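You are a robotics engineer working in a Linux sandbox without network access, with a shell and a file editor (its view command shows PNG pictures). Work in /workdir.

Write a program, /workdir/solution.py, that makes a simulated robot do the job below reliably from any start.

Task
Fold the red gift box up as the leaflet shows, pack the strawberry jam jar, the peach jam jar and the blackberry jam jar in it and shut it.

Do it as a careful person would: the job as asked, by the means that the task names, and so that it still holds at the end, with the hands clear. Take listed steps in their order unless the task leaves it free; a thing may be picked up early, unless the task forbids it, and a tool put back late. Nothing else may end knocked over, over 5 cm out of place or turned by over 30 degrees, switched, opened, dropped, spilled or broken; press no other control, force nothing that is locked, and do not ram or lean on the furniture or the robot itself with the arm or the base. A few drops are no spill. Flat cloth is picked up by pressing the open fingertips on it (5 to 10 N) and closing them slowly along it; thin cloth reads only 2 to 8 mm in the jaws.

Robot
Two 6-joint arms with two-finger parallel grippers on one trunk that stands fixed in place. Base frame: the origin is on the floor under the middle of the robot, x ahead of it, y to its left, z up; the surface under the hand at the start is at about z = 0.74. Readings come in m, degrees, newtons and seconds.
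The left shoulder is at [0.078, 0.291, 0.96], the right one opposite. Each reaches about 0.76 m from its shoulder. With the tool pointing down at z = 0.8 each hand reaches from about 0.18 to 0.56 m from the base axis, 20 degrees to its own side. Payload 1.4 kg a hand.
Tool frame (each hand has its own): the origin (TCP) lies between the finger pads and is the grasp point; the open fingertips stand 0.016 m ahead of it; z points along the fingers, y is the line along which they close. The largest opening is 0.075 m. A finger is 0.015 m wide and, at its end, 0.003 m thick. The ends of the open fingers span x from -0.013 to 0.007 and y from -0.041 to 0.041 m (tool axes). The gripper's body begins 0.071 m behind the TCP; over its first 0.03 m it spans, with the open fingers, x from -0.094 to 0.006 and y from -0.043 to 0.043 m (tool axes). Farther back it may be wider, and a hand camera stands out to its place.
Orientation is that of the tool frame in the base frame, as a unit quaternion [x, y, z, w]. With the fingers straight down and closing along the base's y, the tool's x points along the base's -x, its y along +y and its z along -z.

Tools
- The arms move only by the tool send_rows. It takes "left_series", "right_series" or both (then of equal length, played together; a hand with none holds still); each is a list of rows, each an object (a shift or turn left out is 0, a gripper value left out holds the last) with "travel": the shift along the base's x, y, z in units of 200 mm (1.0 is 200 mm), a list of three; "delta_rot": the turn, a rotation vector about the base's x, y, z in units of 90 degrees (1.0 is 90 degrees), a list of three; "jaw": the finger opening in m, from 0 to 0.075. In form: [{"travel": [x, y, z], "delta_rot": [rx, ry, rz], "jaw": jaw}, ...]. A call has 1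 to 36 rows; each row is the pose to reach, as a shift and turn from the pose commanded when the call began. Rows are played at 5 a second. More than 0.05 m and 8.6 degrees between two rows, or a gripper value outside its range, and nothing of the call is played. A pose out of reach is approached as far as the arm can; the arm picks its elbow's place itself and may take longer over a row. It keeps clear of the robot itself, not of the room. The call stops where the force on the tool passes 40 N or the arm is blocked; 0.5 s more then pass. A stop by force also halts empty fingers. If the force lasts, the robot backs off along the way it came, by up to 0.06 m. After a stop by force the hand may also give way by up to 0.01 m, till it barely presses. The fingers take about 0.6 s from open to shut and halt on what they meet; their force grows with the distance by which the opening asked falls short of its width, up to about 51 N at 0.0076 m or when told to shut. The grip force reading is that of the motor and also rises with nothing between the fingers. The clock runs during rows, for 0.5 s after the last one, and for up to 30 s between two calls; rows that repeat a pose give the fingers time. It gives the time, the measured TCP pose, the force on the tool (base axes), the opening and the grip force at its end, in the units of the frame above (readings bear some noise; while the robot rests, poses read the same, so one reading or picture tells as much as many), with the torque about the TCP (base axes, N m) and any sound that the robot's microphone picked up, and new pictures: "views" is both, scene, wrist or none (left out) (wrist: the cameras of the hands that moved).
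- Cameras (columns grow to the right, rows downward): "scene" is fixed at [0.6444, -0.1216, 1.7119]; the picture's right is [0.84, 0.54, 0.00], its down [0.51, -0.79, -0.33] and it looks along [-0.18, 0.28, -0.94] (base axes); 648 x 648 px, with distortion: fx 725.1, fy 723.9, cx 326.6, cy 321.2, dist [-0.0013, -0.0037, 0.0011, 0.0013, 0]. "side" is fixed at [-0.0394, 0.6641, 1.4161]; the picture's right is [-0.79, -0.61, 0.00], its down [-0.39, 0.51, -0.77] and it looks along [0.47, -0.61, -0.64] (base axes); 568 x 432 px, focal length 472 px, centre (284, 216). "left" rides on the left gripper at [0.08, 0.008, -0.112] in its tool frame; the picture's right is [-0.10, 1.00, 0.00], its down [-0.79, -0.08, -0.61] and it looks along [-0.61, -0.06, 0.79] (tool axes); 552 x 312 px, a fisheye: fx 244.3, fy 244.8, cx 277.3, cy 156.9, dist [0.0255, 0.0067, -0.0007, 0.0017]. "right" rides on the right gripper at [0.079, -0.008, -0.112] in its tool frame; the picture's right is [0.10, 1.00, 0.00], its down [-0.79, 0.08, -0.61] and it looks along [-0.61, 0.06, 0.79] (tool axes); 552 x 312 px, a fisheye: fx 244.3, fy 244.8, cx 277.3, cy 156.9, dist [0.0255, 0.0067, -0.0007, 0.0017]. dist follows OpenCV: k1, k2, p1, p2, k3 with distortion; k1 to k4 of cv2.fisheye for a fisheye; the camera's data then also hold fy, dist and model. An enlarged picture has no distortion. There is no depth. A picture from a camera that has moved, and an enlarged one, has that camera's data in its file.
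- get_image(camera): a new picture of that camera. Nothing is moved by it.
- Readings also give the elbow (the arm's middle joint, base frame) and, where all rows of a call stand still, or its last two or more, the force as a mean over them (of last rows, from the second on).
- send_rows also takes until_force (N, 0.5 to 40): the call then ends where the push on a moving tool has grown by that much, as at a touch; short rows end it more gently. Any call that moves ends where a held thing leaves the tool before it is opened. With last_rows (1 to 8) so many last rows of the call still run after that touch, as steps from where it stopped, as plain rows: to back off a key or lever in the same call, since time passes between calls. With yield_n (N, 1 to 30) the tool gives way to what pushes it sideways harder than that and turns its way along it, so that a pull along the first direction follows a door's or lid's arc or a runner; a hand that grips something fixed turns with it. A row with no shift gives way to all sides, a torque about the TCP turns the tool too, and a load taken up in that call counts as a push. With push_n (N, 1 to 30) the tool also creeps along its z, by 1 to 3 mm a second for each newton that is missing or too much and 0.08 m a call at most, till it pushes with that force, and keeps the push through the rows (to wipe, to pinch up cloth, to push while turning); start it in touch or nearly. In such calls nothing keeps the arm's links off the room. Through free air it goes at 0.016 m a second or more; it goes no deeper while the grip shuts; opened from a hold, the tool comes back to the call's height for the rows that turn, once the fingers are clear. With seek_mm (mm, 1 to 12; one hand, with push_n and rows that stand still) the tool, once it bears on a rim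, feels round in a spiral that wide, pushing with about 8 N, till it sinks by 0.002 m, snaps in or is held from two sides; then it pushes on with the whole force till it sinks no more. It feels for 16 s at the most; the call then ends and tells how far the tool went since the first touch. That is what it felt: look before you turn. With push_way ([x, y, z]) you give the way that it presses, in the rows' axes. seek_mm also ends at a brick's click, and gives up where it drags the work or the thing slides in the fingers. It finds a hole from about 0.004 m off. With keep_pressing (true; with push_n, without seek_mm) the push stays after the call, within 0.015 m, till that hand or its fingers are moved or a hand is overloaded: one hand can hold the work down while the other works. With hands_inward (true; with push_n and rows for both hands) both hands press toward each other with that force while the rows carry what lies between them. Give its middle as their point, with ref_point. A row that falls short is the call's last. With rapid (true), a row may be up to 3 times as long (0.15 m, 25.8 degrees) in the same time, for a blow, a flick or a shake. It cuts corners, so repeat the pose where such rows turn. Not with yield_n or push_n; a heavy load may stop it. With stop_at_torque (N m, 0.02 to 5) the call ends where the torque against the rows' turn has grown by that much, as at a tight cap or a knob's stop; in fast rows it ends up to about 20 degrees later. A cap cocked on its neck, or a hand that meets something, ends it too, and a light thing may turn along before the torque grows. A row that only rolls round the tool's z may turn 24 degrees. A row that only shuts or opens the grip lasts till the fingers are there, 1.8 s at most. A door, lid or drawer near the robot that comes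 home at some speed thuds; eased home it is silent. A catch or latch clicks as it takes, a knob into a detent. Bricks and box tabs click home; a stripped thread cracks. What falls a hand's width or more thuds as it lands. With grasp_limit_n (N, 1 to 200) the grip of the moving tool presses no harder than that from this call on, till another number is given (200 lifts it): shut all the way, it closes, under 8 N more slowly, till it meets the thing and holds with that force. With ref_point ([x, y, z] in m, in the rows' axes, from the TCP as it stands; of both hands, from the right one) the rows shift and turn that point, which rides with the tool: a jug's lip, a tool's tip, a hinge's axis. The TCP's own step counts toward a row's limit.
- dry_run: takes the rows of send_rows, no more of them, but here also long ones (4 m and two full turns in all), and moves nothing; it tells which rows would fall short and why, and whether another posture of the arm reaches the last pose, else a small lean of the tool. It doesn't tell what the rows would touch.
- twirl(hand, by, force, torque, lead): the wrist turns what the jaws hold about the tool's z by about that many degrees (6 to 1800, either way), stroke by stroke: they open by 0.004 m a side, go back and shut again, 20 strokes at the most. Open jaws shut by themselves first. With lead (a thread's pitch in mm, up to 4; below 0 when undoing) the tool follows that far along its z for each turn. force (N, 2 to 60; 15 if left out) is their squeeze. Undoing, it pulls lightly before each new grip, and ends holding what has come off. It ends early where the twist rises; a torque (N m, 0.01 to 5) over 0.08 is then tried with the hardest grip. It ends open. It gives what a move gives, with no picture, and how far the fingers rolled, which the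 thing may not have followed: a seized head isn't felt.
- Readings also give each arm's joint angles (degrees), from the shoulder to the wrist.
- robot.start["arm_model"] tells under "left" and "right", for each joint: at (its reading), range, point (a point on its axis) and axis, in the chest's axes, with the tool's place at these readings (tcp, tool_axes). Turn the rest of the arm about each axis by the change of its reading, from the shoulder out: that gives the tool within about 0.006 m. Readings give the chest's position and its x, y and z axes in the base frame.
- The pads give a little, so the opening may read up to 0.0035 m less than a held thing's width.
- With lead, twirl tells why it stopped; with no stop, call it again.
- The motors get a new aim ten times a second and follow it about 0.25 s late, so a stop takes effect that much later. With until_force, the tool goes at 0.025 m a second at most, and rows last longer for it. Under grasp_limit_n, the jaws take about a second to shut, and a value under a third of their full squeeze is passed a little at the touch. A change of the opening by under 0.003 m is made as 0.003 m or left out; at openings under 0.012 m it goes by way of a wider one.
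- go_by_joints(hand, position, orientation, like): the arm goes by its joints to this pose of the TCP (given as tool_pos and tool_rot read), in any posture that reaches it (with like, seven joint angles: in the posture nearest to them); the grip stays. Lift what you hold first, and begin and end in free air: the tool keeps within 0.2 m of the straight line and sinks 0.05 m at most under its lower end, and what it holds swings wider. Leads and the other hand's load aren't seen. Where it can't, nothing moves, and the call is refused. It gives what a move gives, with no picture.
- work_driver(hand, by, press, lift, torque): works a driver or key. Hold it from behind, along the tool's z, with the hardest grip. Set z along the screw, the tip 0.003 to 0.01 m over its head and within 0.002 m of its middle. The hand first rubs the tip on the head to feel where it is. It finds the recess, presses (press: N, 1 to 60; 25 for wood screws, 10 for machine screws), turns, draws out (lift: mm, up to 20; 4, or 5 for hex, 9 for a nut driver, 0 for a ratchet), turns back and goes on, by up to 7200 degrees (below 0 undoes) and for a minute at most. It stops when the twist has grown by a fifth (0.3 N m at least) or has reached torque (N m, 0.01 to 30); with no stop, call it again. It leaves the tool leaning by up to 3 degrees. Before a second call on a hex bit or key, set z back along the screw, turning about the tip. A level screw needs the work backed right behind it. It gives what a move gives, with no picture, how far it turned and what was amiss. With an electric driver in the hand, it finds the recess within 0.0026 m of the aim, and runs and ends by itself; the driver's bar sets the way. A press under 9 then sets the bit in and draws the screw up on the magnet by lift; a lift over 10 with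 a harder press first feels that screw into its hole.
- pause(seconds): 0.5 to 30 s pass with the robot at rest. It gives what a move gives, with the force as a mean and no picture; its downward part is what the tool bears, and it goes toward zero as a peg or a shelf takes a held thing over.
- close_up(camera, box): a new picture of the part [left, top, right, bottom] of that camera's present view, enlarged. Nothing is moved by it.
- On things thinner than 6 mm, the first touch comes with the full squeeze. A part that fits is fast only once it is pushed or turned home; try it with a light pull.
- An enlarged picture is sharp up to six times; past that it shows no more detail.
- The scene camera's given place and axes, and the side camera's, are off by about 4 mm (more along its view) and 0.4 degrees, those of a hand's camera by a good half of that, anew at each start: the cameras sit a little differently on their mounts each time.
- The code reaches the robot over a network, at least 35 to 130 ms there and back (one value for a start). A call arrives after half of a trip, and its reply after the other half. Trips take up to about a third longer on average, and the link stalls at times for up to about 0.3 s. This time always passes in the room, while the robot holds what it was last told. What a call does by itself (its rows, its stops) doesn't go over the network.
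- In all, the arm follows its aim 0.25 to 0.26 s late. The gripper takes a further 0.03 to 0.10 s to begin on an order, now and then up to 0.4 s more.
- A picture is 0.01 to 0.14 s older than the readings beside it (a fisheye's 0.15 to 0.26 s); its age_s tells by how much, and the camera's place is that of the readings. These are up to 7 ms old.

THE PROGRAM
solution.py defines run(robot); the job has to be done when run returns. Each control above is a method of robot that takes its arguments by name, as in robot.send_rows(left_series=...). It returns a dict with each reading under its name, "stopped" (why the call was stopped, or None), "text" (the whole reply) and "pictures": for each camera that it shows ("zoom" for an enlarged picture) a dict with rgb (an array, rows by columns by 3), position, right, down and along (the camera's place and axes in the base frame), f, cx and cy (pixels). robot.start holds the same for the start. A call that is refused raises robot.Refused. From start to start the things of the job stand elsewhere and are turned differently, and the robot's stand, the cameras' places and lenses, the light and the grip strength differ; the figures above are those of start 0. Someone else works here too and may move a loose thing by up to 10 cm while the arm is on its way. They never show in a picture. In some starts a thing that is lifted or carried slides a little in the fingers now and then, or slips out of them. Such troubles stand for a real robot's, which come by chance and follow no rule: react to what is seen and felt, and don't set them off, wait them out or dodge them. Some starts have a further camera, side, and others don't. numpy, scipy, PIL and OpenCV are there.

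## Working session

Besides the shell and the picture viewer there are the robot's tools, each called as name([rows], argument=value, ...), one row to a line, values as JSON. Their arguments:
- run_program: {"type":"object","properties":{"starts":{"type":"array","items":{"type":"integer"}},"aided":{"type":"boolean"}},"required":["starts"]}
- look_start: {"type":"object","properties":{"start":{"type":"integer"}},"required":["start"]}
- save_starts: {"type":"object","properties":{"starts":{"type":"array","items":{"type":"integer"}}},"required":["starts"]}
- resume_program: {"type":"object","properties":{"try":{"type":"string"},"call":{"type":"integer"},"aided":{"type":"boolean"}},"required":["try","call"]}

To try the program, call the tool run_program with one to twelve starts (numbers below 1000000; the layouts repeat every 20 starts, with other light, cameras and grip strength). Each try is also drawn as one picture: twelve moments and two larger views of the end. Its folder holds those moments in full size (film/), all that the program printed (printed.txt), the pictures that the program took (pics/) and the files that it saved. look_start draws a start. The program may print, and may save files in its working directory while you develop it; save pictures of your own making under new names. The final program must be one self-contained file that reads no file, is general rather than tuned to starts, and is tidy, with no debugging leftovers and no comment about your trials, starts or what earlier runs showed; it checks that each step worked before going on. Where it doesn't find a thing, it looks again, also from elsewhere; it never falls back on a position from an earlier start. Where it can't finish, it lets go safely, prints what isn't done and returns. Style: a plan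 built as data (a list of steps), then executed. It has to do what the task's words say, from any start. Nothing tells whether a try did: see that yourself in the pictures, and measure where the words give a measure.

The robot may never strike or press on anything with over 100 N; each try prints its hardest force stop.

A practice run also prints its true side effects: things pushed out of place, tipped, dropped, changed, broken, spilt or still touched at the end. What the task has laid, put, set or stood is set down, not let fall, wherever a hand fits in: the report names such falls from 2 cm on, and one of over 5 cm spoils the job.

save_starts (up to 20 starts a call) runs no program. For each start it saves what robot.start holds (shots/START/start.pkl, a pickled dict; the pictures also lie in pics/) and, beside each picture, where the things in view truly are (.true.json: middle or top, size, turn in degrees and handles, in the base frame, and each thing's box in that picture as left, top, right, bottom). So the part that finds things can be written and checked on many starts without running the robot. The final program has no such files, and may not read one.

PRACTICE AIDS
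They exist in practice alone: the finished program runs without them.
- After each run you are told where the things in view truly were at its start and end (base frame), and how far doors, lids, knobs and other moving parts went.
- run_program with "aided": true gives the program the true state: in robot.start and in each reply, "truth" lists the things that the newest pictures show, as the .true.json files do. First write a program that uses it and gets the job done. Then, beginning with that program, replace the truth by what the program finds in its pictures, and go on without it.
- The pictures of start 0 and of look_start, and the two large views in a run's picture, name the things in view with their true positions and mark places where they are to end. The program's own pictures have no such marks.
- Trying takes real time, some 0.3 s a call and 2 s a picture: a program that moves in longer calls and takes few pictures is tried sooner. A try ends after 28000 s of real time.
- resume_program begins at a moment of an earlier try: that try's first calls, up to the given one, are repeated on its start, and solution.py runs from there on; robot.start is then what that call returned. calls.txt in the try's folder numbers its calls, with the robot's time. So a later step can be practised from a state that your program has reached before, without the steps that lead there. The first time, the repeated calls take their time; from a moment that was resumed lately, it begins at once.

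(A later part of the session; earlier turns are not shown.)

```bash
cd /workdir; cat src/i_walls.py src/k_pack.py
```

```text
# ---------------------------------------------------------------- the long walls

CREASES = {'front': (-25, 68), 'tuck': (8, 62), 'innerL': (-5, 72), 'innerR': (-5, 72)}    # where along, opening


def on_crease(panel, roll, height, gap, press=0, inset=4.6, jaw=None):
    """One fingertip just inside a flat flap's crease, the other beyond its free edge, rolled about the first."""
    crease, out, _ = face(panel, FLAT)
    sweep, camera = (27, -Y) if 'inner' in panel else (0, -X)
    level = lean(-camera, sweep, camera)
    spot = crease * [1, 1, 0] - inset * out - CREASES[panel][0] * camera + height * Z
    return at(spot, rot(np.cross(out, Z), roll) @ level, fingertip(level, -out, gap, 6 * (sweep > 0)),
              -press * Z, gap if jaw is None else jaw)


def lift_flap(job, panel):
    """Bend a flat flap up far enough that a finger will fit under it.

    One finger presses beside the crease, the other squeezes the free edge, and the hand rolls.
    """
    hand, gap = 'left', CREASES[panel][1]
    arm, (crease, out, _) = job.arms[hand], face(panel, FLAT)
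    job.approach(hand, on_crease(panel, -3.2, 60, gap))
    job.move(hand, [on_crease(panel, -3.2, 10, gap)])
    job.rig.settle(hand)
    down = on_crease(panel, -3.2, 4, gap)
    middle = at(np.zeros(3), down.T[:3, :3], TIP + 6 * X * ('inner' in panel), -15 * Z)
    job.move(hand, [down, down._replace(push=middle.push)], speed=2)
    job.angles.setdefault(panel, 0)
    job.rig.grip(hand, 0, 7, rows=5)
    held = job.rig.grip(hand, 0, 10, rows=3)
    inset = (crease - apply(job.tool(hand), fingertip(down.T[:3, :3], -out, held))) @ out
    for roll in (0, 5, 11, 18, 28, 40, 55):
        job.move(hand, [on_crease(panel, roll, 4 + 2 * sin(roll), held, 15, inset, 0)], spin=3, rest=0,
                 grasp_limit_n=min(10 + roll / 7, 13))
        if arm.gap < 35:
            break
    job.move(hand, [on_crease(panel, roll, 8, held, 0, inset, 0)], speed=3, rest=0, grasp_limit_n=10)
    job.rig.grip(hand, OPEN)
    job.move(hand, [on_crease(panel, 0.8 * roll, 40, OPEN, 0, -8), on_crease(panel, 0.4 * roll, 85, OPEN, 0, -8)],
             rest=0)
    job.angles[panel] = 22 if roll > 45 else 6
    job.look()


def is_lifted(job, panel):
    return slope_of(panel, job.angles) > 12


class Pinch(namedtuple('Pinch', 'panel x reach upright')):
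    """A grip on a flap, at x along the box and reach from the crease; upright is the tool's axes when it stands."""

    def aim(self, angles, down=0, slope=None, off=0, jaw=0):
        crease, along, normal = face(self.panel, angles)
        slope = slope_of(self.panel, angles) if slope is None else slope
        return at(crease + self.x * X + self.reach * along + off * normal,
                  rot(PANELS[self.panel].axis, slope - 90) @ self.upright, np.zeros(3), -down * Z, jaw)

    def astride(self, angles):
        slope = slope_of(self.panel, angles)
        return self.aim(angles, slope=max(slope, 40), off=1.3 * (slope < 40), jaw=20 if slope < 40 else 30)

    def over(self, angles):
        return raised(backed(self.astride(angles), 48), 20)

    def take(self, job, hand):
        """Get the fingers round the flap and shut them; one that lies low is first lifted to 40 degrees."""
        job.approach(hand, self.over(job.angles))
        astride, low = self.astride(job.angles), 40 - slope_of(self.panel, job.angles)
        job.holds[hand] = Hold(self.panel)
        job.move(hand, [backed(astride, 45), backed(astride, 35)])
        job.rig.settle(hand)
        job.move(hand, [astride], speed=8, rest=0)
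        if low > 0:
            job.angles[self.panel] += low
            job.move(hand, [self.aim(job.angles, off=-2.6, jaw=12), self.aim(job.angles, jaw=12)], speed=5)
        job.pinch(hand, 30)


FRONT_PINCH = Pinch('front', 30, 50.6, lean(X, 25, -X))
TUCK_PINCH = Pinch('tuck', 8, 43.6, lean(X, 42, -X))
CLAMPS = {e: Pinch('front', 60 * e, 46, lean(-e * X, 32, e * X)) for e in END}


def raise_front(job):
    """Fold the front wall so far past upright that it springs back to upright; keep hold of it."""
    def swing(start, end, force):
        job.move(hand, [FRONT_PINCH.aim({'front': angle}, np.interp(angle, [90, 128, 148], [2, 4, force]))
                        for angle in np.linspace(start, end, 12)], spin=4, rest=3)
        expect(job.arms[hand].gap > 1.2, 'the front wall slipped out of the fingers')
    hand = 'left'
    FRONT_PINCH.take(job, hand)
    for farthest, force in ((153, 19), (156, 23), (158, 25)):
        swing(job.angles['front'], farthest, force)
        swing(140, 89, 4)
        job.release(hand)
        job.angles['front'] = 84
        job.look()
        job.move(hand, [FRONT_PINCH.aim(job.angles, jaw=12)], speed=8)
        job.pinch(hand, 30)
        if job.angles['front'] > 82:
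            break
    job.angles['front'] = 78
    job.move(hand, [FRONT_PINCH.aim(job.angles)], spin=4, rest=0)


def on_base(height, press=0):
    return at(np.array([80, 7, height]), lean(Y, 38, -X), force=-press * Z, jaw=0)


def back_shape(angle):
    """How lid and tuck flap give while the back wall is raised by them."""
    return {'back': angle, 'lid': np.interp(angle, [0, 15, 100, 143], [0, 11, 6, 0]),
            'tuck': np.interp(angle, [0, 15, 50, 100, 143], [40, 30, 25, 5, 8])}


def raise_back(job):
    """Fold the back wall over by the tuck flap while the other hand holds the base down; keep hold of the flap."""
    hand = 'left'
    job.approach('right', on_base(75))
    job.holds['right'] = Hold('base', [on_base(8), backed(on_base(8), 110)])
    job.move('right', [on_base(10)])
    job.move('right', [on_base(5.8), on_base(5.8, 11)], speed=3)
    TUCK_PINCH.take(job, hand)
    rising = [TUCK_PINCH.aim(back_shape(angle)) for angle in np.linspace(job.angles.get('back', 0), 102, 28)]
    job.angles.update(back_shape(104))
    job.move(hand, [*rising, TUCK_PINCH.aim(job.angles, 5)], spin=4)
    expect(job.arms[hand].gap > 1.2, 'the tuck flap slipped out of the fingers')
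    job.park('right')
    job.move(hand, [TUCK_PINCH.aim(back_shape(angle), 4) for angle in np.linspace(106, 150, 14)], spin=4)
    job.angles.update(back=78, lid=1, tuck=22)
    job.move(hand, [*(TUCK_PINCH.aim(back_shape(angle)) for angle in np.linspace(143, 105, 6)),
                    TUCK_PINCH.aim(job.angles)], spin=4, rest=0)


def clamp_front(job, e):
    """Have one hand pinch the front wall near an end, stand it upright and hold the box down by it."""
    hand, clamp = HAND_AT[e], CLAMPS[e]
    if job.holding(hand) != 'front':
        job.let_go(OTHER[hand])
        job.travel(OTHER[hand], placed(job.B, beside(-e)))
        clamp.take(job, hand)
    if not job.arms[hand].row.push.any():
        job.move(hand, [clamp.aim(job.angles, 4), clamp.aim({'front': 90}, 8)], speed=4, grasp_limit_n=200)
    job.angles['front'] = 90


def bring(job, station):
    """Get the box to a station: by pushes while it is flat, later by the hold on it or by its front wall."""
    def ease(hand, pinch):
        return Space(job, hand).ease([placed(B, aim) for B in (job.B, on_table(*goal))
                                      for aim in (pinch.over(job.angles), pinch.aim(job.angles))])
    goal, job.home = job.choose_place(station), None
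    holders = [hand for hand in job.holds if job.holding(hand) in ('front', 'tuck', 'side')]
    if job.angles.get('front', 0) < 50:
        push_blank(job, goal)
    else:
        grips = [('left', FRONT_PINCH), ('left', CLAMPS[-1])] + [('right', CLAMPS[1])] * (not job.jar)
        hand, pinch = (holders[-1], None) if holders else max(grips, key=lambda grip: ease(*grip))
        job.park(OTHER[hand])
        if pinch:
            pinch.take(job, hand)
        job.carry(hand, goal)
        job.let_go(hand)
    job.look()
    job.home = station.place, job.B
    expect(norm((place_of(job.B) - goal) * [1, 0.7, 2.6]) < 40, 'the box did not get to where it is wanted')


def is_brought(job, station):
    return bool(job.home) and (job.home[0] == station.place).all() and all(np.less(apart(job.home[1], job.B), (28, 11)))


def beside(e):
    """A place to wait, off one end of the box."""
    return at(np.array([e * 215, 10, 150]), lean((-e, 0.5), 20, (e * 0.7, -1)))


# ---------------------------------------------------------------- the ears

def on_ear(e, wall, angle, wall_angle=None):
    """The shut fingertips on the outside of an ear that is folded by angle; before it if the angle is 0."""
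    def way(azimuth):
        return np.array([-e * cos(azimuth), sin(azimuth), 0])
    if wall == 'back':
        f, lead, slope = 1, 38, np.interp(angle, [0, 40, 90, 130, 165], [80, 88, 80, 64, 56])
        azimuth, camera, tilt = (np.interp(angle, [0, 20, 50, 80, 120, 170], values) for values in (
            [15, 28, 40, 45, 48, 48], [275, 283, 295, 295, 270, 245], [57, 57, 55, 55, 55, 53]))
    else:
        f, lead, slope = -1, 22, 88
        azimuth, camera, tilt = np.interp(angle, [90, 160], [5, -22]), *((185, 45) if e > 0 else (355, 30))
    ear = f'{wall} ear{END[e]}'
    T = frames({wall: wall_angle or slope, ear: angle})[ear]
    spot = apply(T, (e * (87.4 + np.interp(angle, [70, 130], [26, 31])), f * 73.6, CARD / 2))
    spot += -T[:3, 2] * np.interp(angle, [110, 170], [5, 2]) if angle else [0, f * lead, 2]
    push = np.interp(angle, [0, 5, 20, 150, 175], [0, 1, 2.3, 2.3, 1])
    return at(spot, lean(way(azimuth), tilt, way(camera)), force=push * T[:3, 2], jaw=0)


def fold_ear(job, e, wall):
    """Sweep an ear round until it lies against its wall, so that it springs back square."""
    hand, f = HAND_AT[e], 1 if wall == 'back' else -1
    clamp_front(job, -e)
    job.approach(hand, placed(shift(35 * e, 12 * f, 35), on_ear(e, wall, 0, job.angles[wall])))
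    job.move(hand, [on_ear(e, wall, 0, job.angles[wall])])
    job.angles[f'{wall} ear{END[e]}'] = 90
    sweep = [on_ear(e, wall, angle) for angle in np.linspace(5, 177 - 5 * f, 12)]
    job.move(hand, sweep, speed=8)
    R = sweep[-1].T[:3, :3]
    job.move(hand, [at(np.array(spot), R) for spot in ((66 * e, 14 * f, 38), (76 * e, 4 * f, 66), (130 * e, 0, 90))],
             rest=0)
    if wall == 'back':
        job.angles['back'] = 60


# ---------------------------------------------------------------- the jars

Taken = namedtuple('Taken', 'name tilt grasp')
SLOTS = {'strawberry': 45.5, 'peach': 0, 'blackberry': -45.5}
JAR_WEIGHT = np.array([0, 0, 1.0, 0, 0, 0])
JAR_GRIP = np.array([-6, 0, 8.0])       # the point of the tool that goes 11 mm under the middle of a jar's lid


def on_jar(top, toward, tilt, jaw):
    return at(top - 11 * Z, lean(toward, tilt, -toward), JAR_GRIP, jaw=jaw)


def in_slot(slot, tilt, y=0):
    return on_jar(np.array([slot, y, CARD + JAR_HEIGHT]), -X, tilt, None)


def in_box(job, top):
    return (abs(apply(inv(job.B), top)[:2]) < [82, 45]).all()


def is_packed(job, name):
    """Whether a jar stands about in its slot, clear of where the wings and the tuck flap will go."""
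    return name in job.room.jars and (abs(apply(inv(job.B), job.room.jars[name])[:2] - [SLOTS[name], 2]) < 11).all()


def is_taken(job, name):
    return is_packed(job, name) or bool(job.jar) and job.jar.name == name and job.arms['right'].gap > 30


def choose_grasp(job, top, slot):
    """The way to lean the right hand that leaves it most room, both at the jar and in the box."""
    def worth(azimuth, tilt):
        taking = [raised(on_jar(top, heading(azimuth), tilt, 60), up) for up in (0, 60)]
        return min(space.ease(taking), setting[tilt], 20) - 0.1 * abs(tilt - 20) - 0.02 * abs(azimuth - 50)
    space = Space(job, 'right')
    setting = {tilt: space.ease([placed(job.B, raised(in_slot(slot, tilt), up)) for up in (0, 75)])
               for tilt in range(20 if slot < 0 else 10, 36 if slot > 0 else 51, 5)}
    azimuths = [place_of(job.B)[2] + 180] if in_box(job, top) else range(-60, 151, 15)
    azimuth, tilt = max(product(azimuths, setting), key=lambda choice: worth(*choice))
    return heading(azimuth), tilt


def take_jar(job, name):
    """Look for a jar, look again from above it, take it by its lid and lift it."""
    hand = 'right'
    arm, job.jar = job.arms[hand], None
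    arm.cargo = arm.cargo[:0]
    job.let_go(hand)
    top = job.look_for_jar(name)
    for _ in range(4):
        del job.room.jars[name]
        toward, tilt = choose_grasp(job, top, SLOTS[name])
        job.room.jars[name] = top
        job.travel(hand, raised(on_jar(top, toward, tilt, 60), 55))
        seen = find_lid(job.view(hand), name, top, 60)
        if seen is not None and norm(seen - top) < 9:
            break
        top = job.look_for_jar(name)
    else:
        raise Trouble(f'the {name} jam jar does not stay put')
    top = (top + seen) / 2
    grasp = on_jar(top, toward, tilt, 60)
    job.rig.move(hand, [raised(grasp, 8), grasp], speed=12)
    job.rig.settle(hand)
    job.pinch(hand, 30, 36, 45)
    del job.room.jars[name]
    job.jar = Taken(name, tilt, grasp._replace(jaw=None))
    arm.cargo = apply(inv(arm.now), [top + JAR_WIDTH / 2 * heading(a) - JAR_HEIGHT * Z for a in range(0, 360, 30)])
    job.rig.move(hand, [raised(job.jar.grasp, 60)], speed=15, rest=0)


def open_and_rise(job):
    """Let go of a jar that stands."""
    arm, job.jar = job.arms['right'], None
    arm.cargo = arm.cargo[:0]
    job.rig.grip('right', 52)
    job.rig.move('right', [raised(Aim(arm.aim), 70)], speed=16, rest=0)


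def set_jar(job, name):
    """Stand the jar that is in the fingers in its slot, and see that it is there."""
    hand, slot, tilt = 'right', SLOTS[name], job.jar.tilt
    job.park('left')
    job.approach(hand, raised(in_slot(75, tilt, -14), 78))
    down, aside = in_slot(slot, tilt), in_slot(slot - 7 * (slot <= 0), tilt)._replace(push=JAR_WEIGHT)
    job.move(hand, [placed(shift(0, 0, up), aside) for up in (72, 42)], speed=14)
    expect(job.arms[hand].gap > 30, f'the {name} jam jar slipped out of the fingers')
    job.rig.settle(hand)
    job.move(hand, [placed(shift(0, 0, 5), aside), raised(down, 3)._replace(push=JAR_WEIGHT), raised(down, -2)], speed=6)
    job.room.jars[name] = apply(job.B, (slot, 0, CARD + JAR_HEIGHT))
    open_and_rise(job)
    job.move(hand, [raised(in_slot(x, tilt, -14), 80) for x in (slot + 20, 190)], rest=0)
    job.look_for_jar(name)


def put_back(job):
    """Stand a jar that is still in the fingers where it was taken from."""
    if job.jar and job.arms['right'].gap > 30:
        job.travel('right', raised(job.jar.grasp, 55))
        job.rig.move('right', [raised(job.jar.grasp, 8), raised(job.jar.grasp, -3)], speed=8)
        open_and_rise(job)


# ---------------------------------------------------------------- the lid

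UPRIGHT = {'back': 90, 'lid': -2}


def on_wing(e, angles, wing, gap, push=0, reach=33):
    """The front fingertip on a wing's outside, reach from its crease; the other finger is behind the lid."""
    T = frames({**angles, 'wing' + END[e]: wing})['wing' + END[e]]
    R = rot(X, slope_of('lid', angles) - 90) @ lean(-e * X, 60, e * X)
    point = fingertip(R, -Y, gap + np.interp(wing, [40, 140], [7, 0]), -6)
    return at(apply(T, (e * (79.4 + reach), 156.4, 0)), R, point, push * T[:3, 2], gap)


def hold_lid(job, e):
    """Hold the lid upright from one side: by itself while that wing is flat, else together with the wing."""
    hand = HAND_AT[e]
    if hand in job.holds:
        return
    if job.angles.get('wing' + END[e], 0) > 45:
        return press_wing(job, e)
    take_lid(job, e)
    job.angles.update(UPRIGHT)
    job.move(hand, [on_lid_edge(e, **UPRIGHT, down=3)], speed=6)


def press_wing(job, e):
    """Sweep a wing right over and pinch it to the lid."""
    def before():
        start = job.angles.get('wing' + END[e], 0)
        return on_wing(e, job.angles, start - 20, 46) if start > 20 else placed(shift(0, 15, 0), on_wing(e, job.angles, 0, 46))
    hand, start = HAND_AT[e], job.angles.get('wing' + END[e], 0)
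    job.approach(hand, backed(before(), 45))
    job.move(hand, [before()], rest=0)
    job.angles['wing' + END[e]] = 95
    job.move(hand, [on_wing(e, job.angles, wing, np.interp(wing, [90, 120, 160], [46, 36, 17]),
                            np.interp(wing, [0, 60, 100, 130], [0, 2, 2, 0]))
                    for wing in range(0, 161, 20) if wing > start - 20], speed=7)
    job.move(hand, [on_wing(e, job.angles, 172, 8)], speed=5, rest=0, grasp_limit_n=12)
    way_out = [on_wing(e, job.angles, wing, gap) for wing, gap in ((160, 20), (130, 38), (100, 48), (70, 48))]
    job.holds[hand] = Hold('wing', [*way_out, backed(way_out[-1], 50)], {'wing' + END[e]: 95})
    job.pinch(hand, 12, 4.4, 12)
    job.angles['wing' + END[e]] = 172


def fold_wing(job, e):
    """Fold a wing so far that it springs back square, while the other hand holds the lid."""
    hold_lid(job, -e)
    press_wing(job, e)


def clear_hands(job):
    for hand in HANDS:
        job.let_go(hand)
    for hand in HANDS:
        job.park(hand)
    job.look()


def are_clear(job):
    return not job.holds and not job.working


def tuck_contacts(lid, tuck, reach=36):
    """Spots on the outsides of the tuck flap and of the lid, reach from the crease between them."""
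    placed = frames({'back': 90, 'lid': lid, 'tuck': tuck})
    return apply(placed['tuck'], (0, 194.6 + reach, 0)), apply(placed['lid'], (0, 194.6 - reach, 0))


def lid_axes(roll):
    return rot(X, roll) @ lean(X, 35, -X)


def on_tuck(lid, tuck, forward=0, down=0):
    """The front fingertip on the tuck flap's outside; the other finger stays clear of the lid."""
    R = lid_axes(-8)
    return at(tuck_contacts(lid, tuck)[0], R, fingertip(R, -Y, 62 + np.interp(lid + tuck, [40, 120], [5, 0]), 6),
              -forward * Y - down * Z, 62)


def round_tuck(lid, tuck, down, slack=-1):
    """Lid and tuck flap between the fingertips, as a wedge."""
    front, back = tuck_contacts(lid, tuck)
    return at((front + back) / 2, lid_axes(lid + tuck / 2 - 90), TIP + 6 * X, -down * Z, norm(front - back) + slack)


def on_lid(lid, roll, gap, down, reach=36):
    """The back fingertip on the lid."""
    R = lid_axes(roll)
    return at(tuck_contacts(lid, 0, reach)[1], R, fingertip(R, Y, gap, 6), -down * Z, gap)


def shut_lid(job):
    """Bend the tuck flap under, swing the lid down until the flap is behind the front wall, and press it home."""
    hand = 'left'

    def behind():
        return placed(shift(0, 16, 0), on_tuck(job.angles['back'] + job.angles['lid'] - 90, job.angles['tuck']))
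    job.approach(hand, placed(shift(-45, 5, 20), behind()))
    job.move(hand, [behind()], rest=0)
    job.move(hand, [on_tuck(*stage) for stage in ((8, 35, 0.3, 2), (16, 44, 0, 3.6), (20, 55, -2, 6), (22, 70, -2, 5.5),
                                                 (24, 85, -2, 5))], speed=5)
    job.rig.settle(hand, 3, 3)
    job.move(hand, [round_tuck(28, 100, 5.5, 2), round_tuck(32, 112, 5), round_tuck(36, 120, 5)], speed=4, spin=3)
    job.move(hand, [round_tuck(lid, 120, 4.2) for lid in (45, 55, 64)], speed=4, spin=3)
    job.rig.settle(hand, 3, 3)
    job.move(hand, [on_lid(64, 22, 48, 5), on_lid(66, 8, 58, 6)], speed=4, spin=3)
    job.move(hand, [on_lid(78, 5, 58, 8), on_lid(90, 5, 58, 9)], speed=4)
    job.move(hand, [on_lid(88, 5, 58, 0), raised(on_lid(90, 5, 58, 0), 30), raised(on_lid(90, 5, 0, 0, 12), 30)], rest=0)
    job.move(hand, [on_lid(89, 5, 0, 0, 12), on_lid(91, 5, 0, 9, 12)], speed=6)
    job.move(hand, [on_lid(90, 5, 0, 0, 12), raised(on_lid(90, 5, 0, 0, 12), 60)], speed=10, rest=0)
    job.angles.update(back=90, lid=90, tuck=90)
```

```bash
cd /workdir; cat src/e_rig.py dev/aid.py; for s in 10 7 0 13; do echo "=== $s"; grep -n "^##\|TROUBLE\|UNFIN\|click" runs/084_start$s/log.txt | cut -c1-150 | sed -n '20,80p'; done
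```

```text
# ---------------------------------------------------------------- moving

Aim = namedtuple('Aim', 'T push jaw', defaults=(FREE, None))


def lean(toward, tilt, camera):
    """Tool axes: the fingers point down, tilted toward a level direction; the camera's side is given."""
    x = unit([camera[0], camera[1], 0])
    return rot(np.cross(unit([toward[0], toward[1], 0]), Z), tilt) @ np.c_[x, np.cross(-Z, x), -Z]


def at(place, R, point=TIP, force=None, jaw=None):
    """The aim that puts a point of the tool at a place, pushing there with a force."""
    push = FREE if force is None else np.r_[force, np.cross(R @ point, force) / 1000]
    return Aim(pose(R, place - R @ point), push, jaw)


def fingertip(R, toward, gap, corner=0):
    """The end of the pad of the finger that lies toward a direction."""
    return TIP + [corner, np.sign(R[:, 1] @ toward) * gap / 2, 0]


def placed(B, aim):
    return Aim(B @ aim.T, (aim.push.reshape(2, 3) @ B[:3, :3].T).ravel(), aim.jaw)


def backed(aim, distance):
    """The same aim, drawn back along the fingers and without its push."""
    return Aim(aim.T @ shift(0, 0, -distance), FREE, aim.jaw)


def raised(aim, height):
    return Aim(shift(0, 0, height) @ aim.T, FREE, aim.jaw)


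class Rig:
    """Both arms, and the calls that move them."""

    def __init__(self, robot):
        self.robot = robot
        self.arms = {side: Arm(robot.start, side) for side in HANDS}
        self.clicks = 0
        self.adrift = set()     # the hands whose commanded pose is known only roughly

    def move(self, hand, aims, speed=20, spin=5, rest=2, **options):
        """Take the tool through the aims on straight lines, by at most speed mm and spin degrees a row."""
        arm, rows = self.arms[hand], []
        last, row = Aim(arm.aim, arm.row.push, arm.row.jaw), arm.row
        for aim in aims:
            aim = aim._replace(jaw=last.jaw if aim.jaw is None else aim.jaw)
            distance, angle = apart(last.T, aim.T)
            count = int(np.ceil(max(distance / speed, angle / spin, norm((aim.push - last.push)[:3]) / 2.5,
                                    abs(aim.jaw - last.jaw) / max(speed, 5), 0.1)))
            steps = np.arange(1, count + 1.0)
            if rest and aim.T is aims[-1].T and distance > 8 * count:
                steps = np.insert(steps, -1, count - 0.25)
            for t in steps / count:
                push = last.push + t * (aim.push - last.push)
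                q = arm.solve(blend(last.T, aim.T, t), row.q, row.way, push)
                way = np.clip(row.way + (q - row.q) / 0.12, -1, 1)
                row = arm.make_row(q, way, push, last.jaw + t * (aim.jaw - last.jaw))
                rows.append(row)
            last = aim
        return self.play({hand: rows + [row] * rest}, **options)

    def swing(self, routes, jaw=None, rest=2, **options):
        """Take free arms through postures, joint by joint; the fingers go to jaw at the end."""
        plans = {}
        for hand, route in routes.items():
            arm = self.arms[hand]
            if hand in self.adrift:
                self.anchor(hand)
            arm.bias, row, plans[hand] = np.zeros(6), arm.row, []
            for goal in route:
                for q in np.linspace(row.q, goal, int(abs(goal - row.q).max() / 6.5) + 2)[1:]:
                    way = np.clip(row.way + (q - row.q) / 0.12, -1, 1)
                    row = arm.make_row(q, way, FREE, row.jaw)
                    plans[hand].append(row)
                plans[hand].append(row)
            plans[hand].append(row if jaw is None else row._replace(jaw=jaw))
        count = max(map(len, plans.values())) + rest - 2
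        return self.play({hand: rows + rows[-1:] * (count - len(rows)) for hand, rows in plans.items()}, **options)

    def grip(self, hand, jaw, force=200, rows=4):
        """Move the fingers alone; gives the opening at which they end."""
        arm = self.arms[hand]
        self.play({hand: [arm.row._replace(jaw=jaw)] * rows}, grasp_limit_n=force)
        return arm.gap

    def settle(self, hand, tolerance=2.5, limit=1):
        """Nudge an arm until its fingertips are where they are aimed, by at most limit degrees a joint."""
        arm = self.arms[hand]
        for _ in range(3):
            if norm(apply(arm.now, TIP) - apply(arm.aim, TIP)) < tolerance:
                break
            row, miss = arm.row, arm.row.q - arm.q
            off = abs(miss) > 0.2
            arm.bias = np.clip(arm.bias + (miss - 0.15 * np.sign(miss)) * (off & (miss * row.way > 0)), -limit, limit)
            self.play({hand: [arm.make_row(row.q, np.where(off, np.sign(miss), row.way), row.push, row.jaw)] * 2})

    def anchor(self, hand):
        """Rows count from the pose last commanded, which a stop leaves unknown: command a known one."""
        arm = self.arms[hand]
        T, like = arm.row.command, np.zeros(7)
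        like[JOINTS] = arm.q
        try:
            arm.read(self.robot.go_by_joints(hand=hand, position=list(T[:3, 3] / 1000), like=list(like),
                                             orientation=list(Rotation.from_matrix(T[:3, :3]).as_quat())))
            self.adrift.discard(hand)
        except self.robot.Refused:
            pass

    def play(self, plans, slips=3, **options):
        """Send the hands' rows, in as many calls as it takes; go on after a stop for card shifting in the fingers."""
        queue, commands = [], {hand: self.arms[hand].row.command for hand in plans}
        for rows in zip(*plans.values()):
            rows = dict(zip(plans, rows))
            count = int(max(max(np.divide(apart(commands[h], rows[h].command), (46, 8.2))) for h in rows)) + 1
            queue += [{h: row._replace(command=blend(commands[h], row.command, k / count)) for h, row in rows.items()}
                      for k in range(1, count + 1)]
            commands = {h: row.command for h, row in rows.items()}
        while queue:
            batch = queue[:36]
            series = {hand + '_series': [self.order(hand, rows[hand]) for rows in batch] for hand in plans}
            reply = self.robot.send_rows(**series, **options)
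            for arm in self.arms.values():
                arm.read(reply)
            for hand, row in batch[-1].items():
                self.arms[hand].row = row
            self.clicks += 'click' in str(reply.get('heard'))
            stop = reply['stopped'] or next((key for key in reply if 'out of reach' in key), None)
            if not stop:
                queue = queue[36:]
                continue
            for hand in HANDS if reply['stopped'] else plans:
                arm = self.arms[hand]
                before, arm.row = arm.row, Row(read_pose(reply, hand), arm.q, np.zeros(6), FREE, arm.row.jaw)
                self.adrift.add(hand)
                if hand not in plans and before.push.any() and slips:
                    self.play({hand: [before] * 2}, 0)
            if 'left the tool' not in stop or not slips:
                raise Trouble(stop)
            done = int(''.join(filter(str.isdigit, stop.split('row')[-1][:4])) or 1)
            rest = queue[min(done, len(batch)) - 1:]
            return self.play({hand: [rows[hand] for rows in rest] for hand in plans}, slips - 1, **options)

    def order(self, hand, row):
        start = self.arms[hand].row.command
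        return {'travel': list((row.command[:3, 3] - start[:3, 3]) / 200),
                'delta_rot': list(turn_of(row.command[:3, :3] @ start[:3, :3].T) / 90),
                'jaw': float(row.jaw) / 1000}


# ---- development harness: truth instead of pictures, a log of every call, saved states for resuming
import pickle, os, sys, inspect
TN={'front wall':'front','back wall':'back','lid':'lid','tuck flap':'tuck'}
for e,w in (('L','left'),('R','right')):
    TN.update({f'{w} front ear':'front ear'+e,f'{w} back ear':'back ear'+e,f'{w} lid wing':'wing'+e,f'{w} outer wall':'outer'+e,f'{w} wall top':'top'+e,f'{w} inner wall':'inner'+e})
class Spy:
    def __init__(s,robot):
        s.r=robot; s.start=robot.start; s.Refused=robot.Refused; s.n=0; s.ang={}; s.B=None; s.jars={}; s.z=(0,0); s.clock=0; s.job=None; s.log=open('log.txt','w'); s.shown={}; s.k=0; s.step=0; s.D=None; s.fresh={}; s.see(robot.start)
    def see(s,r):
        s.clock=r.get('clock',s.clock)
        for t in r.get('truth',[]):
            n=t['name']
            if n=='red gift box': s.B0=on_table(t['centre'][0]*1e3,t['centre'][1]*1e3,t['yaw']); s.B=None if s.D is None else s.D@s.B0; s.z=(t['centre'][2]*1e3-741,t['tilt'])
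            elif n[13:] in TN: s.ang[TN[n[13:]]]=t['now']; s.fresh[TN[n[13:]]]=s.n
            elif 'jam' in n and s.D is not None: s.jars[n.split()[0]]=(apply(s.D,np.array(t['centre'])*1e3+JAR_HEIGHT/2*Z),t['tilt'])
    def __getattr__(s,name):
        f=getattr(s.r,name)
        def call(**k):
            r=f(**k); s.n+=1; s.see(r); s.last=r
            odd={x:r[x] for x in r if not x.startswith(('left_','right_','chest','arm_m')) and x not in ('text','clock','pictures','truth','stops so far') and 'joints allow' not in x and r[x]}
            if odd: s.say('   !!',str(odd)[:230])
            return r
        return call
    def say(s,*a): print(*a,file=s.log,flush=True)
    def report(s,hands):
        if any(f.function=='calibrate' for f in inspect.stack(0)): return
        job=s.job; st=[f for f in inspect.stack(0)[2:] if f.function not in ('move','play','<module>','run','main','_run_code','_run_module_as_main','swing','grip','perform','_perform','work_through','go')]
        name='/'.join(f.function for f in st[:2][::-1]); i=lambda v:','.join('%.0f'%x for x in v); out=[f'{s.n} {s.clock:.0f}s {name}']
        B=s.B if s.B is not None else job.B
        if B is not None and job.B is not None:
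            for h in hands:
                a=job.arms[h]; out.append(f"{h[0]}({i(apply(inv(B)@a.now,TIP))}) e({i(B[:3,:3].T@(apply(a.now,TIP)-apply(a.aim,TIP)))}) g{a.gap:.1f}"+(f" S{s.last[h+'_grasp_force']:.0f}" if a.gap>a.row.jaw+2 else '')+(f" r({i(B[:3,:3].T@w)})" if abs(w:=turn_of(a.now[:3,:3]@a.aim[:3,:3].T)).max()>2.5 else ''))
            for k,v in s.ang.items():
                if abs(v-s.shown.get(k,0))>0.9: out.append(f'{k.replace(" ","")}={v:.0f}'); s.shown[k]=v
            d=np.r_[place_of(inv(job.B)@B),s.z]
            if abs(d).max()>1.6: out.append('box '+i(d))
            for k,(p,t) in s.jars.items():
                if norm(p-s.shown.get(k,p))>1.5: out.append(f'{k[:5]}({i(apply(inv(B),p))})t{t}')
                if k not in s.shown or norm(p-s.shown[k])>1.5: s.shown[k]=p
        s.say(*out)
def spy_on(job):
    spy=job.robot; spy.job=job
_play=Rig.play
def play(self,plans,*a,**k):
    try: return _play(self,plans,*a,**k)
    finally: self.robot.report(list(plans))
Rig.play=play
SAVE=True
_Fit=Fit.__init__
def fit_init(self,views,place,angles,doubts,former): self.given=(place,dict(angles),doubts,former); _Fit(self,views,place,angles,doubts,former); Fit.last=self
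Fit.__init__=fit_init
_look=Job.look
def look(job):
    spy=job.robot; n=spy.n
    try: _look(job)
    finally:
        F=Fit.last
        if spy.D is None and job.B is not None: spy.D=job.B@inv(spy.B0); spy.B=job.B
        if spy.B is not None:
            e=place_of(inv(spy.B)@F.B); bad={k:v-spy.ang.get(k,0) for k,v in F.angles.items() if spy.fresh.get(k,0)>n and abs(v-spy.ang.get(k,0))>(12 if k[:3] in ('top','inn') and 'top'+k[-1] in F.angles else 6)}
            odd=bad or abs(e).max()>3 or F.share<.64 or spy.n-n>2
            if odd: spy.say('   LOOK',spy.n,e.round(1),'%.2f'%F.share,*[f'{k}:{spy.ang.get(k,0):.0f}{v:+.0f}' for k,v in bad.items()],'calls',spy.n-n)
            if SAVE and (odd or len(job.angles)>2): pickle.dump(dict(views=[({**v.picture,'rgb':cv2.imencode('.jpg',v.picture['rgb'],[cv2.IMWRITE_JPEG_QUALITY,97,cv2.IMWRITE_JPEG_SAMPLING_FACTOR,cv2.IMWRITE_JPEG_SAMPLING_FACTOR_444])[1]},v.T) for v in F.views],guess=F.given,masks=[np.packbits(v.evidence!=0) for v in F.views],B=spy.B,ang=dict(spy.ang),fresh=[k for k in spy.ang if spy.fresh.get(k,0)>n],jars=dict(spy.jars),step=spy.step),open('look%03d.pkl'%spy.n,'wb'))
Job.look=look
_find_lid=find_lid
def find_lid(view,name,around,reach):
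    p=_find_lid(view,name,around,reach); spy=SPY[0]
    if name in spy.jars: spy.say('   LID',name,reach,view.picture.get('model'),None if p is None else (p-spy.jars[name][0]).round(1))
    return p
SPY=[None]; STOP=[]
class Halt(BaseException): pass
_perform=perform
def perform(job,step):
    spy=job.robot; spy.job=job; SPY[0]=spy; spy.step=[k for k,st in enumerate(PLAN) if any(step is x for x in st)][0]
    if any(w in step.what if isinstance(w,str) else w==spy.step for w in STOP): raise Halt
    spy.say('##',spy.step,step.what,job.B is not None and place_of(job.B).round())
    def action(*a):
        try: step.action(*a)
        except Trouble as t:
            import traceback; where='/'.join(f'{f.name}' for f in traceback.extract_tb(t.__traceback__)[1:]); spy.say('TROUBLE',t,where); snap(job,'trouble'); raise
    _perform(job,step._replace(action=action))
    if not is_finished(job,step): spy.say('UNFINISHED',{k:round(v) for k,v in job.angles.items()})
    if spy.step>0 or 'left' in step.what: mark(job)
def go(job,first=0):
    try:
        for k in range(first,len(PLAN)):
            if left:=work_through(job,PLAN[k]): job.robot.say('GIVE UP'); return give_up(job,left[:1])
        job.robot.say('FINISHED'); print('finished')
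    except Halt: pass
    finally: snap(job,'end',half=130)
def snap(job,name,camera='scene',half=190):
    spy=job.robot; spy.k+=1; v=View(spy.get_image(camera=camera)['pictures'][camera]); rgb=v.picture['rgb']
    if half and job.B is not None:
        u=v.project(apply(job.B,[0,20,50]))[0]; w=half*v.picture['f']/norm(v.T[:3,3]-job.B[:3,3]); size=np.array(rgb.shape[1::-1])-1
        rgb=spy.close_up(camera=camera,box=[int(x) for x in (*np.clip(u-w,0,size),*np.clip(u+w,0,size))])['pictures']['zoom']['rgb']
    cv2.imwrite(f'p{spy.n:03d}_{name}_{camera}.png',rgb[...,::-1])
def key(r): return '/workdir/dev/state/n%.1f_%.0f.pkl'%(r['clock'],sum(r['left_joint angles'])+sum(r['right_joint angles']))
def pack(x):
    if isinstance(x,tuple) and hasattr(x,'_fields'): return ('NT',type(x).__name__,[pack(v) for v in x])
    if isinstance(x,dict): return {k:pack(v) for k,v in x.items()}
    return [pack(v) for v in x] if isinstance(x,list) else x
def unpack(x):
    if isinstance(x,tuple) and len(x)==3 and isinstance(x[0],str) and x[0]=='NT': return globals()[x[1]](*map(unpack,x[2]))
    if isinstance(x,dict): return {k:unpack(v) for k,v in x.items()}
    return [unpack(v) for v in x] if isinstance(x,list) else x
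def mark(job,name=''):
    spy=job.robot; r=spy.pause(seconds=0.5)
    arms={h:{**a.__dict__,'chain':a.chain.__dict__} for h,a in job.arms.items()}
    d=dict(job={k:v for k,v in job.__dict__.items() if k not in ('robot','rig','room','arms','so_far_so_good')},room=job.room.__dict__,arms=arms,rig={k:v for k,v in job.rig.__dict__.items() if k not in ('robot','arms')},spy={k:getattr(spy,k) for k in 'n ang B B0 D jars shown step'.split()})
    pickle.dump(pack(d),open(key(r),'wb')); spy.say('MARK',name,spy.n,r['clock'])
def restore(robot,file=None):
    spy=Spy(robot); d=unpack(pickle.load(open(file or key(robot.start),'rb'))); spy.__dict__.update(d['spy'])
    spy.start=pickle.load(open('/workdir/shots/10/start.pkl','rb')); job=Job(spy); job.__dict__.update(d['job']); job.room.__dict__.update(d['room']); job.rig.__dict__.update(d['rig'])
    for h,a in job.arms.items():
        x=d['arms'][h]; a.chain.__dict__.update(x.pop('chain')); a.__dict__.update(x)
    spy.job=job; SPY[0]=spy; job.so_far_so_good=lambda:True; return job
=== 10
238:## 5 roll the left side wall in and lock it [385. 202. -89.]
280:TROUBLE the tab did not click build_side/lock_side/expect
288:UNFINISHED {'front': 83, 'tuck': 33, 'back': 74, 'lid': 9, 'innerR': 23, 'innerL': 64, 'back earR': 85, 'front earR': 92, 'outerR': 17, 'topR': 51
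290:## 5 roll the left side wall in and lock it [380. 197. -96.]
323:   !! {'heard': 'click'}
330:## 5 roll the right side wall in and lock it [382. 196. -97.]
348:   !! {'heard': 'click'}
352:## 6 move the box to where the hands can work on it [378. 195. -98.]
361:## 6 take the strawberry jam jar [384. 106. -84.]
370:## 6 stand the strawberry jam jar in the box [384. 106. -84.]
379:## 6 take the peach jam jar [384. 106. -84.]
396:## 6 stand the peach jam jar in the box [384. 106. -84.]
405:## 6 take the blackberry jam jar [391. 108. -85.]
421:## 6 stand the blackberry jam jar in the box [391. 108. -85.]
441:TROUBLE the blackberry jam jar is not in sight set_jar/look_for_jar/expect
442:UNFINISHED {'front': 89, 'tuck': 14, 'back': 89, 'lid': -1, 'innerR': 97, 'innerL': 96, 'back earR': 90, 'front earR': 90, 'outerR': 91, 'topR': 8
444:## 6 take the blackberry jam jar [402. 111. -90.]
454:TROUBLE the blackberry jam jar is not in sight take_jar/look_for_jar/expect
455:UNFINISHED {'front': 90, 'tuck': 14, 'back': 89, 'lid': -1, 'innerR': 97, 'innerL': 96, 'back earR': 90, 'front earR': 90, 'outerR': 91, 'topR': 8
457:## 6 take the blackberry jam jar [402. 111. -90.]
467:TROUBLE the blackberry jam jar is not in sight take_jar/look_for_jar/expect
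468:UNFINISHED {'front': 89, 'tuck': 14, 'back': 89, 'lid': -1, 'innerR': 97, 'innerL': 96, 'back earR': 90, 'front earR': 90, 'outerR': 91, 'topR': 8
470:## 6 take the blackberry jam jar [402. 111. -90.]
480:TROUBLE the blackberry jam jar is not in sight take_jar/look_for_jar/expect
481:UNFINISHED {'front': 90, 'tuck': 14, 'back': 89, 'lid': -1, 'innerR': 97, 'innerL': 96, 'back earR': 90, 'front earR': 90, 'outerR': 91, 'topR': 8
483:## 6 take the blackberry jam jar [402. 111. -90.]
493:TROUBLE the blackberry jam jar is not in sight take_jar/look_for_jar/expect
494:UNFINISHED {'front': 89, 'tuck': 14, 'back': 89, 'lid': -1, 'innerR': 97, 'innerL': 96, 'back earR': 90, 'front earR': 90, 'outerR': 91, 'topR': 8
=== 7
225:## 4 fold the left front ear in [387. 204. -90.]
233:## 4 crease the left side flap [388. 203. -90.]
247:## 5 roll the left side wall in and lock it [389. 203. -90.]
290:TROUBLE the tab did not click build_side/lock_side/expect
298:UNFINISHED {'front': 83, 'tuck': 15, 'back': 78, 'lid': 10, 'innerR': 15, 'innerL': 60, 'back earR': 86, 'front earR': 92, 'outerR': 18, 'topR': 5
300:## 5 roll the left side wall in and lock it [362. 193. -91.]
338:   !! {'heard': 'click'}
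345:## 5 roll the right side wall in and lock it [366. 192. -92.]
350:TROUBLE the box is not as it was left build_side/roll_side/approach/expect
354:UNFINISHED {'front': 90, 'tuck': 20, 'back': 87, 'lid': -2, 'innerR': 14, 'innerL': 96, 'back earR': 86, 'front earR': 92, 'outerR': 18, 'topR': 5
356:## 5 move the box to where the hands can work on it [357. 190. -92.]
368:## 5 roll the right side wall in and lock it [381. 203. -88.]
409:TROUBLE the tab did not click build_side/lock_side/expect
417:UNFINISHED {'front': 90, 'tuck': 20, 'back': 89, 'lid': -2, 'innerR': 62, 'innerL': 96, 'back earR': 86, 'front earR': 92, 'outerR': 50, 'topR': 5
419:## 5 roll the right side wall in and lock it [383. 204. -88.]
439:   !! {'heard': 'click'}
443:## 6 move the box to where the hands can work on it [380. 205. -87.]
452:## 6 take the strawberry jam jar [375. 103. -84.]
468:## 6 stand the strawberry jam jar in the box [375. 103. -84.]
477:## 6 take the peach jam jar [375. 107. -84.]
493:## 6 stand the peach jam jar in the box [375. 107. -84.]
496:TROUBLE the box is not as it was left set_jar/approach/expect
499:UNFINISHED {'front': 90, 'tuck': 11, 'back': 90, 'lid': 0, 'innerR': 96, 'innerL': 96, 'back earR': 90, 'front earR': 90, 'outerR': 91, 'topR': 84
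501:## 6 move the box to where the hands can work on it [383. 155. -81.]
512:## 6 take the strawberry jam jar [383. 102. -89.]
528:TROUBLE no free way for the right arm take_jar/look_for_jar/views_all_round/travel/park/travel/route
532:UNFINISHED {'front': 90, 'tuck': 19, 'back': 90, 'lid': 2, 'innerR': 96, 'innerL': 96, 'back earR': 90, 'front earR': 90, 'outerR': 91, 'topR': 84
534:## 6 move the box to where the hands can work on it [314. 242. -54.]
545:## 6 take the strawberry jam jar [374. 106. -84.]
560:TROUBLE no free way for the right arm take_jar/look_for_jar/views_all_round/travel/park/travel/route
563:UNFINISHED {'front': 90, 'tuck': 19, 'back': 92, 'lid': 1, 'innerR': 96, 'innerL': 96, 'back earR': 90, 'front earR': 90, 'outerR': 91, 'topR': 84
565:## 6 move the box to where the hands can work on it [332. 226. -91.]
577:## 6 take the strawberry jam jar [372. 102. -85.]
589:## 6 stand the strawberry jam jar in the box [372. 102. -85.]
599:## 6 take the peach jam jar [378. 104. -86.]
609:TROUBLE the peach jam jar is not in sight take_jar/look_for_jar/expect
610:UNFINISHED {'front': 89, 'tuck': 18, 'back': 90, 'lid': -3, 'innerR': 96, 'innerL': 96, 'back earR': 90, 'front earR': 90, 'outerR': 91, 'topR': 8
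612:## 6 take the peach jam jar [389. 107. -87.]
622:TROUBLE the peach jam jar is not in sight take_jar/look_for_jar/expect
623:UNFINISHED {'front': 89, 'tuck': 18, 'back': 90, 'lid': -3, 'innerR': 96, 'innerL': 96, 'back earR': 90, 'front earR': 90, 'outerR': 91, 'topR': 8
625:## 6 take the peach jam jar [389. 107. -87.]
635:TROUBLE the peach jam jar is not in sight take_jar/look_for_jar/expect
636:UNFINISHED {'front': 89, 'tuck': 18, 'back': 90, 'lid': -3, 'innerR': 96, 'innerL': 96, 'back earR': 90, 'front earR': 90, 'outerR': 91, 'topR': 8
638:## 6 take the peach jam jar [389. 107. -87.]
648:TROUBLE the peach jam jar is not in sight take_jar/look_for_jar/expect
649:UNFINISHED {'front': 89, 'tuck': 18, 'back': 90, 'lid': -3, 'innerR': 96, 'innerL': 96, 'back earR': 90, 'front earR': 90, 'outerR': 91, 'topR': 8
=== 0
209:## 4 move the box to where the hands can work on it [383. 223. -88.]
215:## 4 fold the left back ear in [384. 203. -89.]
227:## 4 fold the left front ear in [384. 204. -89.]
233:## 4 crease the left side flap [384. 203. -89.]
248:## 5 roll the left side wall in and lock it [385. 202. -90.]
291:TROUBLE the tab did not click build_side/lock_side/expect
299:UNFINISHED {'front': 83, 'tuck': 42, 'back': 75, 'lid': 4, 'innerR': 8, 'innerL': 57, 'back earR': 87, 'front earR': 92, 'outerR': 20, 'topR': 60,
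301:## 5 roll the left side wall in and lock it [375. 194. -99.]
304:TROUBLE the box is not as it was left build_side/clamp_front/take/approach/expect
305:UNFINISHED {'front': 83, 'tuck': 18, 'back': 74, 'lid': 4, 'innerR': 13, 'innerL': 64, 'back earR': 87, 'front earR': 92, 'outerR': 21, 'topR': 55
307:## 5 move the box to where the hands can work on it [ 373.  194. -100.]
317:## 5 roll the left side wall in and lock it [385. 200. -89.]
368:TROUBLE the tab did not click build_side/lock_side/expect
376:UNFINISHED {'front': 83, 'tuck': 29, 'back': 78, 'lid': -4, 'innerR': 15, 'innerL': 59, 'back earR': 87, 'front earR': 92, 'outerR': 20, 'topR': 5
378:## 5 roll the left side wall in and lock it [376. 189. -99.]
383:TROUBLE the box is not as it was left build_side/clamp_front/take/approach/expect
387:UNFINISHED {'front': 83, 'tuck': 15, 'back': 74, 'lid': 4, 'innerR': 18, 'innerL': 55, 'back earR': 87, 'front earR': 92, 'outerR': 20, 'topR': 51
389:## 5 move the box to where the hands can work on it [ 331.  254. -122.]
391:TROUBLE out of the left arm's reach bring/take/approach/travel/solve
393:UNFINISHED {'front': 83, 'tuck': 16, 'back': 74, 'lid': 4, 'innerR': 15, 'innerL': 53, 'back earR': 87, 'front earR': 92, 'outerR': 19, 'topR': 55
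395:## 5 move the box to where the hands can work on it [ 331.  254. -122.]
396:TROUBLE out of the left arm's reach bring/take/approach/travel/solve
398:UNFINISHED {'front': 83, 'tuck': 16, 'back': 74, 'lid': 4, 'innerR': 14, 'innerL': 55, 'back earR': 87, 'front earR': 92, 'outerR': 19, 'topR': 56
400:## 5 move the box to where the hands can work on it [ 331.  254. -122.]
401:TROUBLE out of the left arm's reach bring/take/approach/travel/solve
403:UNFINISHED {'front': 83, 'tuck': 16, 'back': 74, 'lid': 4, 'innerR': 15, 'innerL': 53, 'back earR': 87, 'front earR': 92, 'outerR': 19, 'topR': 55
405:## 5 move the box to where the hands can work on it [ 331.  254. -122.]
406:TROUBLE out of the left arm's reach bring/take/approach/travel/solve
408:UNFINISHED {'front': 83, 'tuck': 16, 'back': 74, 'lid': 4, 'innerR': 14, 'innerL': 56, 'back earR': 87, 'front earR': 92, 'outerR': 19, 'topR': 56
=== 13
222:## 5 roll the left side wall in and lock it [391. 199. -90.]
264:TROUBLE the tab did not click build_side/lock_side/expect
271:UNFINISHED {'front': 83, 'tuck': 13, 'back': 80, 'lid': 10, 'innerR': 17, 'innerL': 62, 'back earR': 86, 'front earR': 92, 'outerR': 18, 'topR': 5
273:## 5 roll the left side wall in and lock it [385. 196. -92.]
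322:TROUBLE the tab did not click build_side/lock_side/expect
331:## 5 roll the right side wall in and lock it [383. 192. -95.]
339:TROUBLE the box is not in sight build_side/clamp_front/take/approach/look/look/expect
346:UNFINISHED {'front': 90, 'tuck': 18, 'back': 90, 'lid': 11, 'innerR': 17, 'innerL': 96, 'back earR': 86, 'front earR': 92, 'outerR': 18, 'topR': 5
348:## 5 roll the right side wall in and lock it [383. 192. -95.]
356:TROUBLE the box is not in sight build_side/clamp_front/take/approach/look/look/expect
363:UNFINISHED {'front': 90, 'tuck': 18, 'back': 90, 'lid': 11, 'innerR': 17, 'innerL': 96, 'back earR': 86, 'front earR': 92, 'outerR': 18, 'topR': 5
365:## 5 roll the right side wall in and lock it [383. 192. -95.]
373:TROUBLE the box is not in sight build_side/clamp_front/take/approach/look/look/expect
379:UNFINISHED {'front': 90, 'tuck': 18, 'back': 90, 'lid': 11, 'innerR': 17, 'innerL': 96, 'back earR': 86, 'front earR': 92, 'outerR': 18, 'topR': 5
381:## 5 roll the right side wall in and lock it [383. 192. -95.]
389:TROUBLE the box is not in sight build_side/clamp_front/take/approach/look/look/expect
395:UNFINISHED {'front': 90, 'tuck': 18, 'back': 90, 'lid': 11, 'innerR': 17, 'innerL': 96, 'back earR': 86, 'front earR': 92, 'outerR': 18, 'topR': 5
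397:## 5 roll the right side wall in and lock it [383. 192. -95.]
405:TROUBLE the box is not in sight build_side/clamp_front/take/approach/look/look/expect
411:UNFINISHED {'front': 90, 'tuck': 18, 'back': 90, 'lid': 11, 'innerR': 17, 'innerL': 96, 'back earR': 86, 'front earR': 92, 'outerR': 18, 'topR': 5
```

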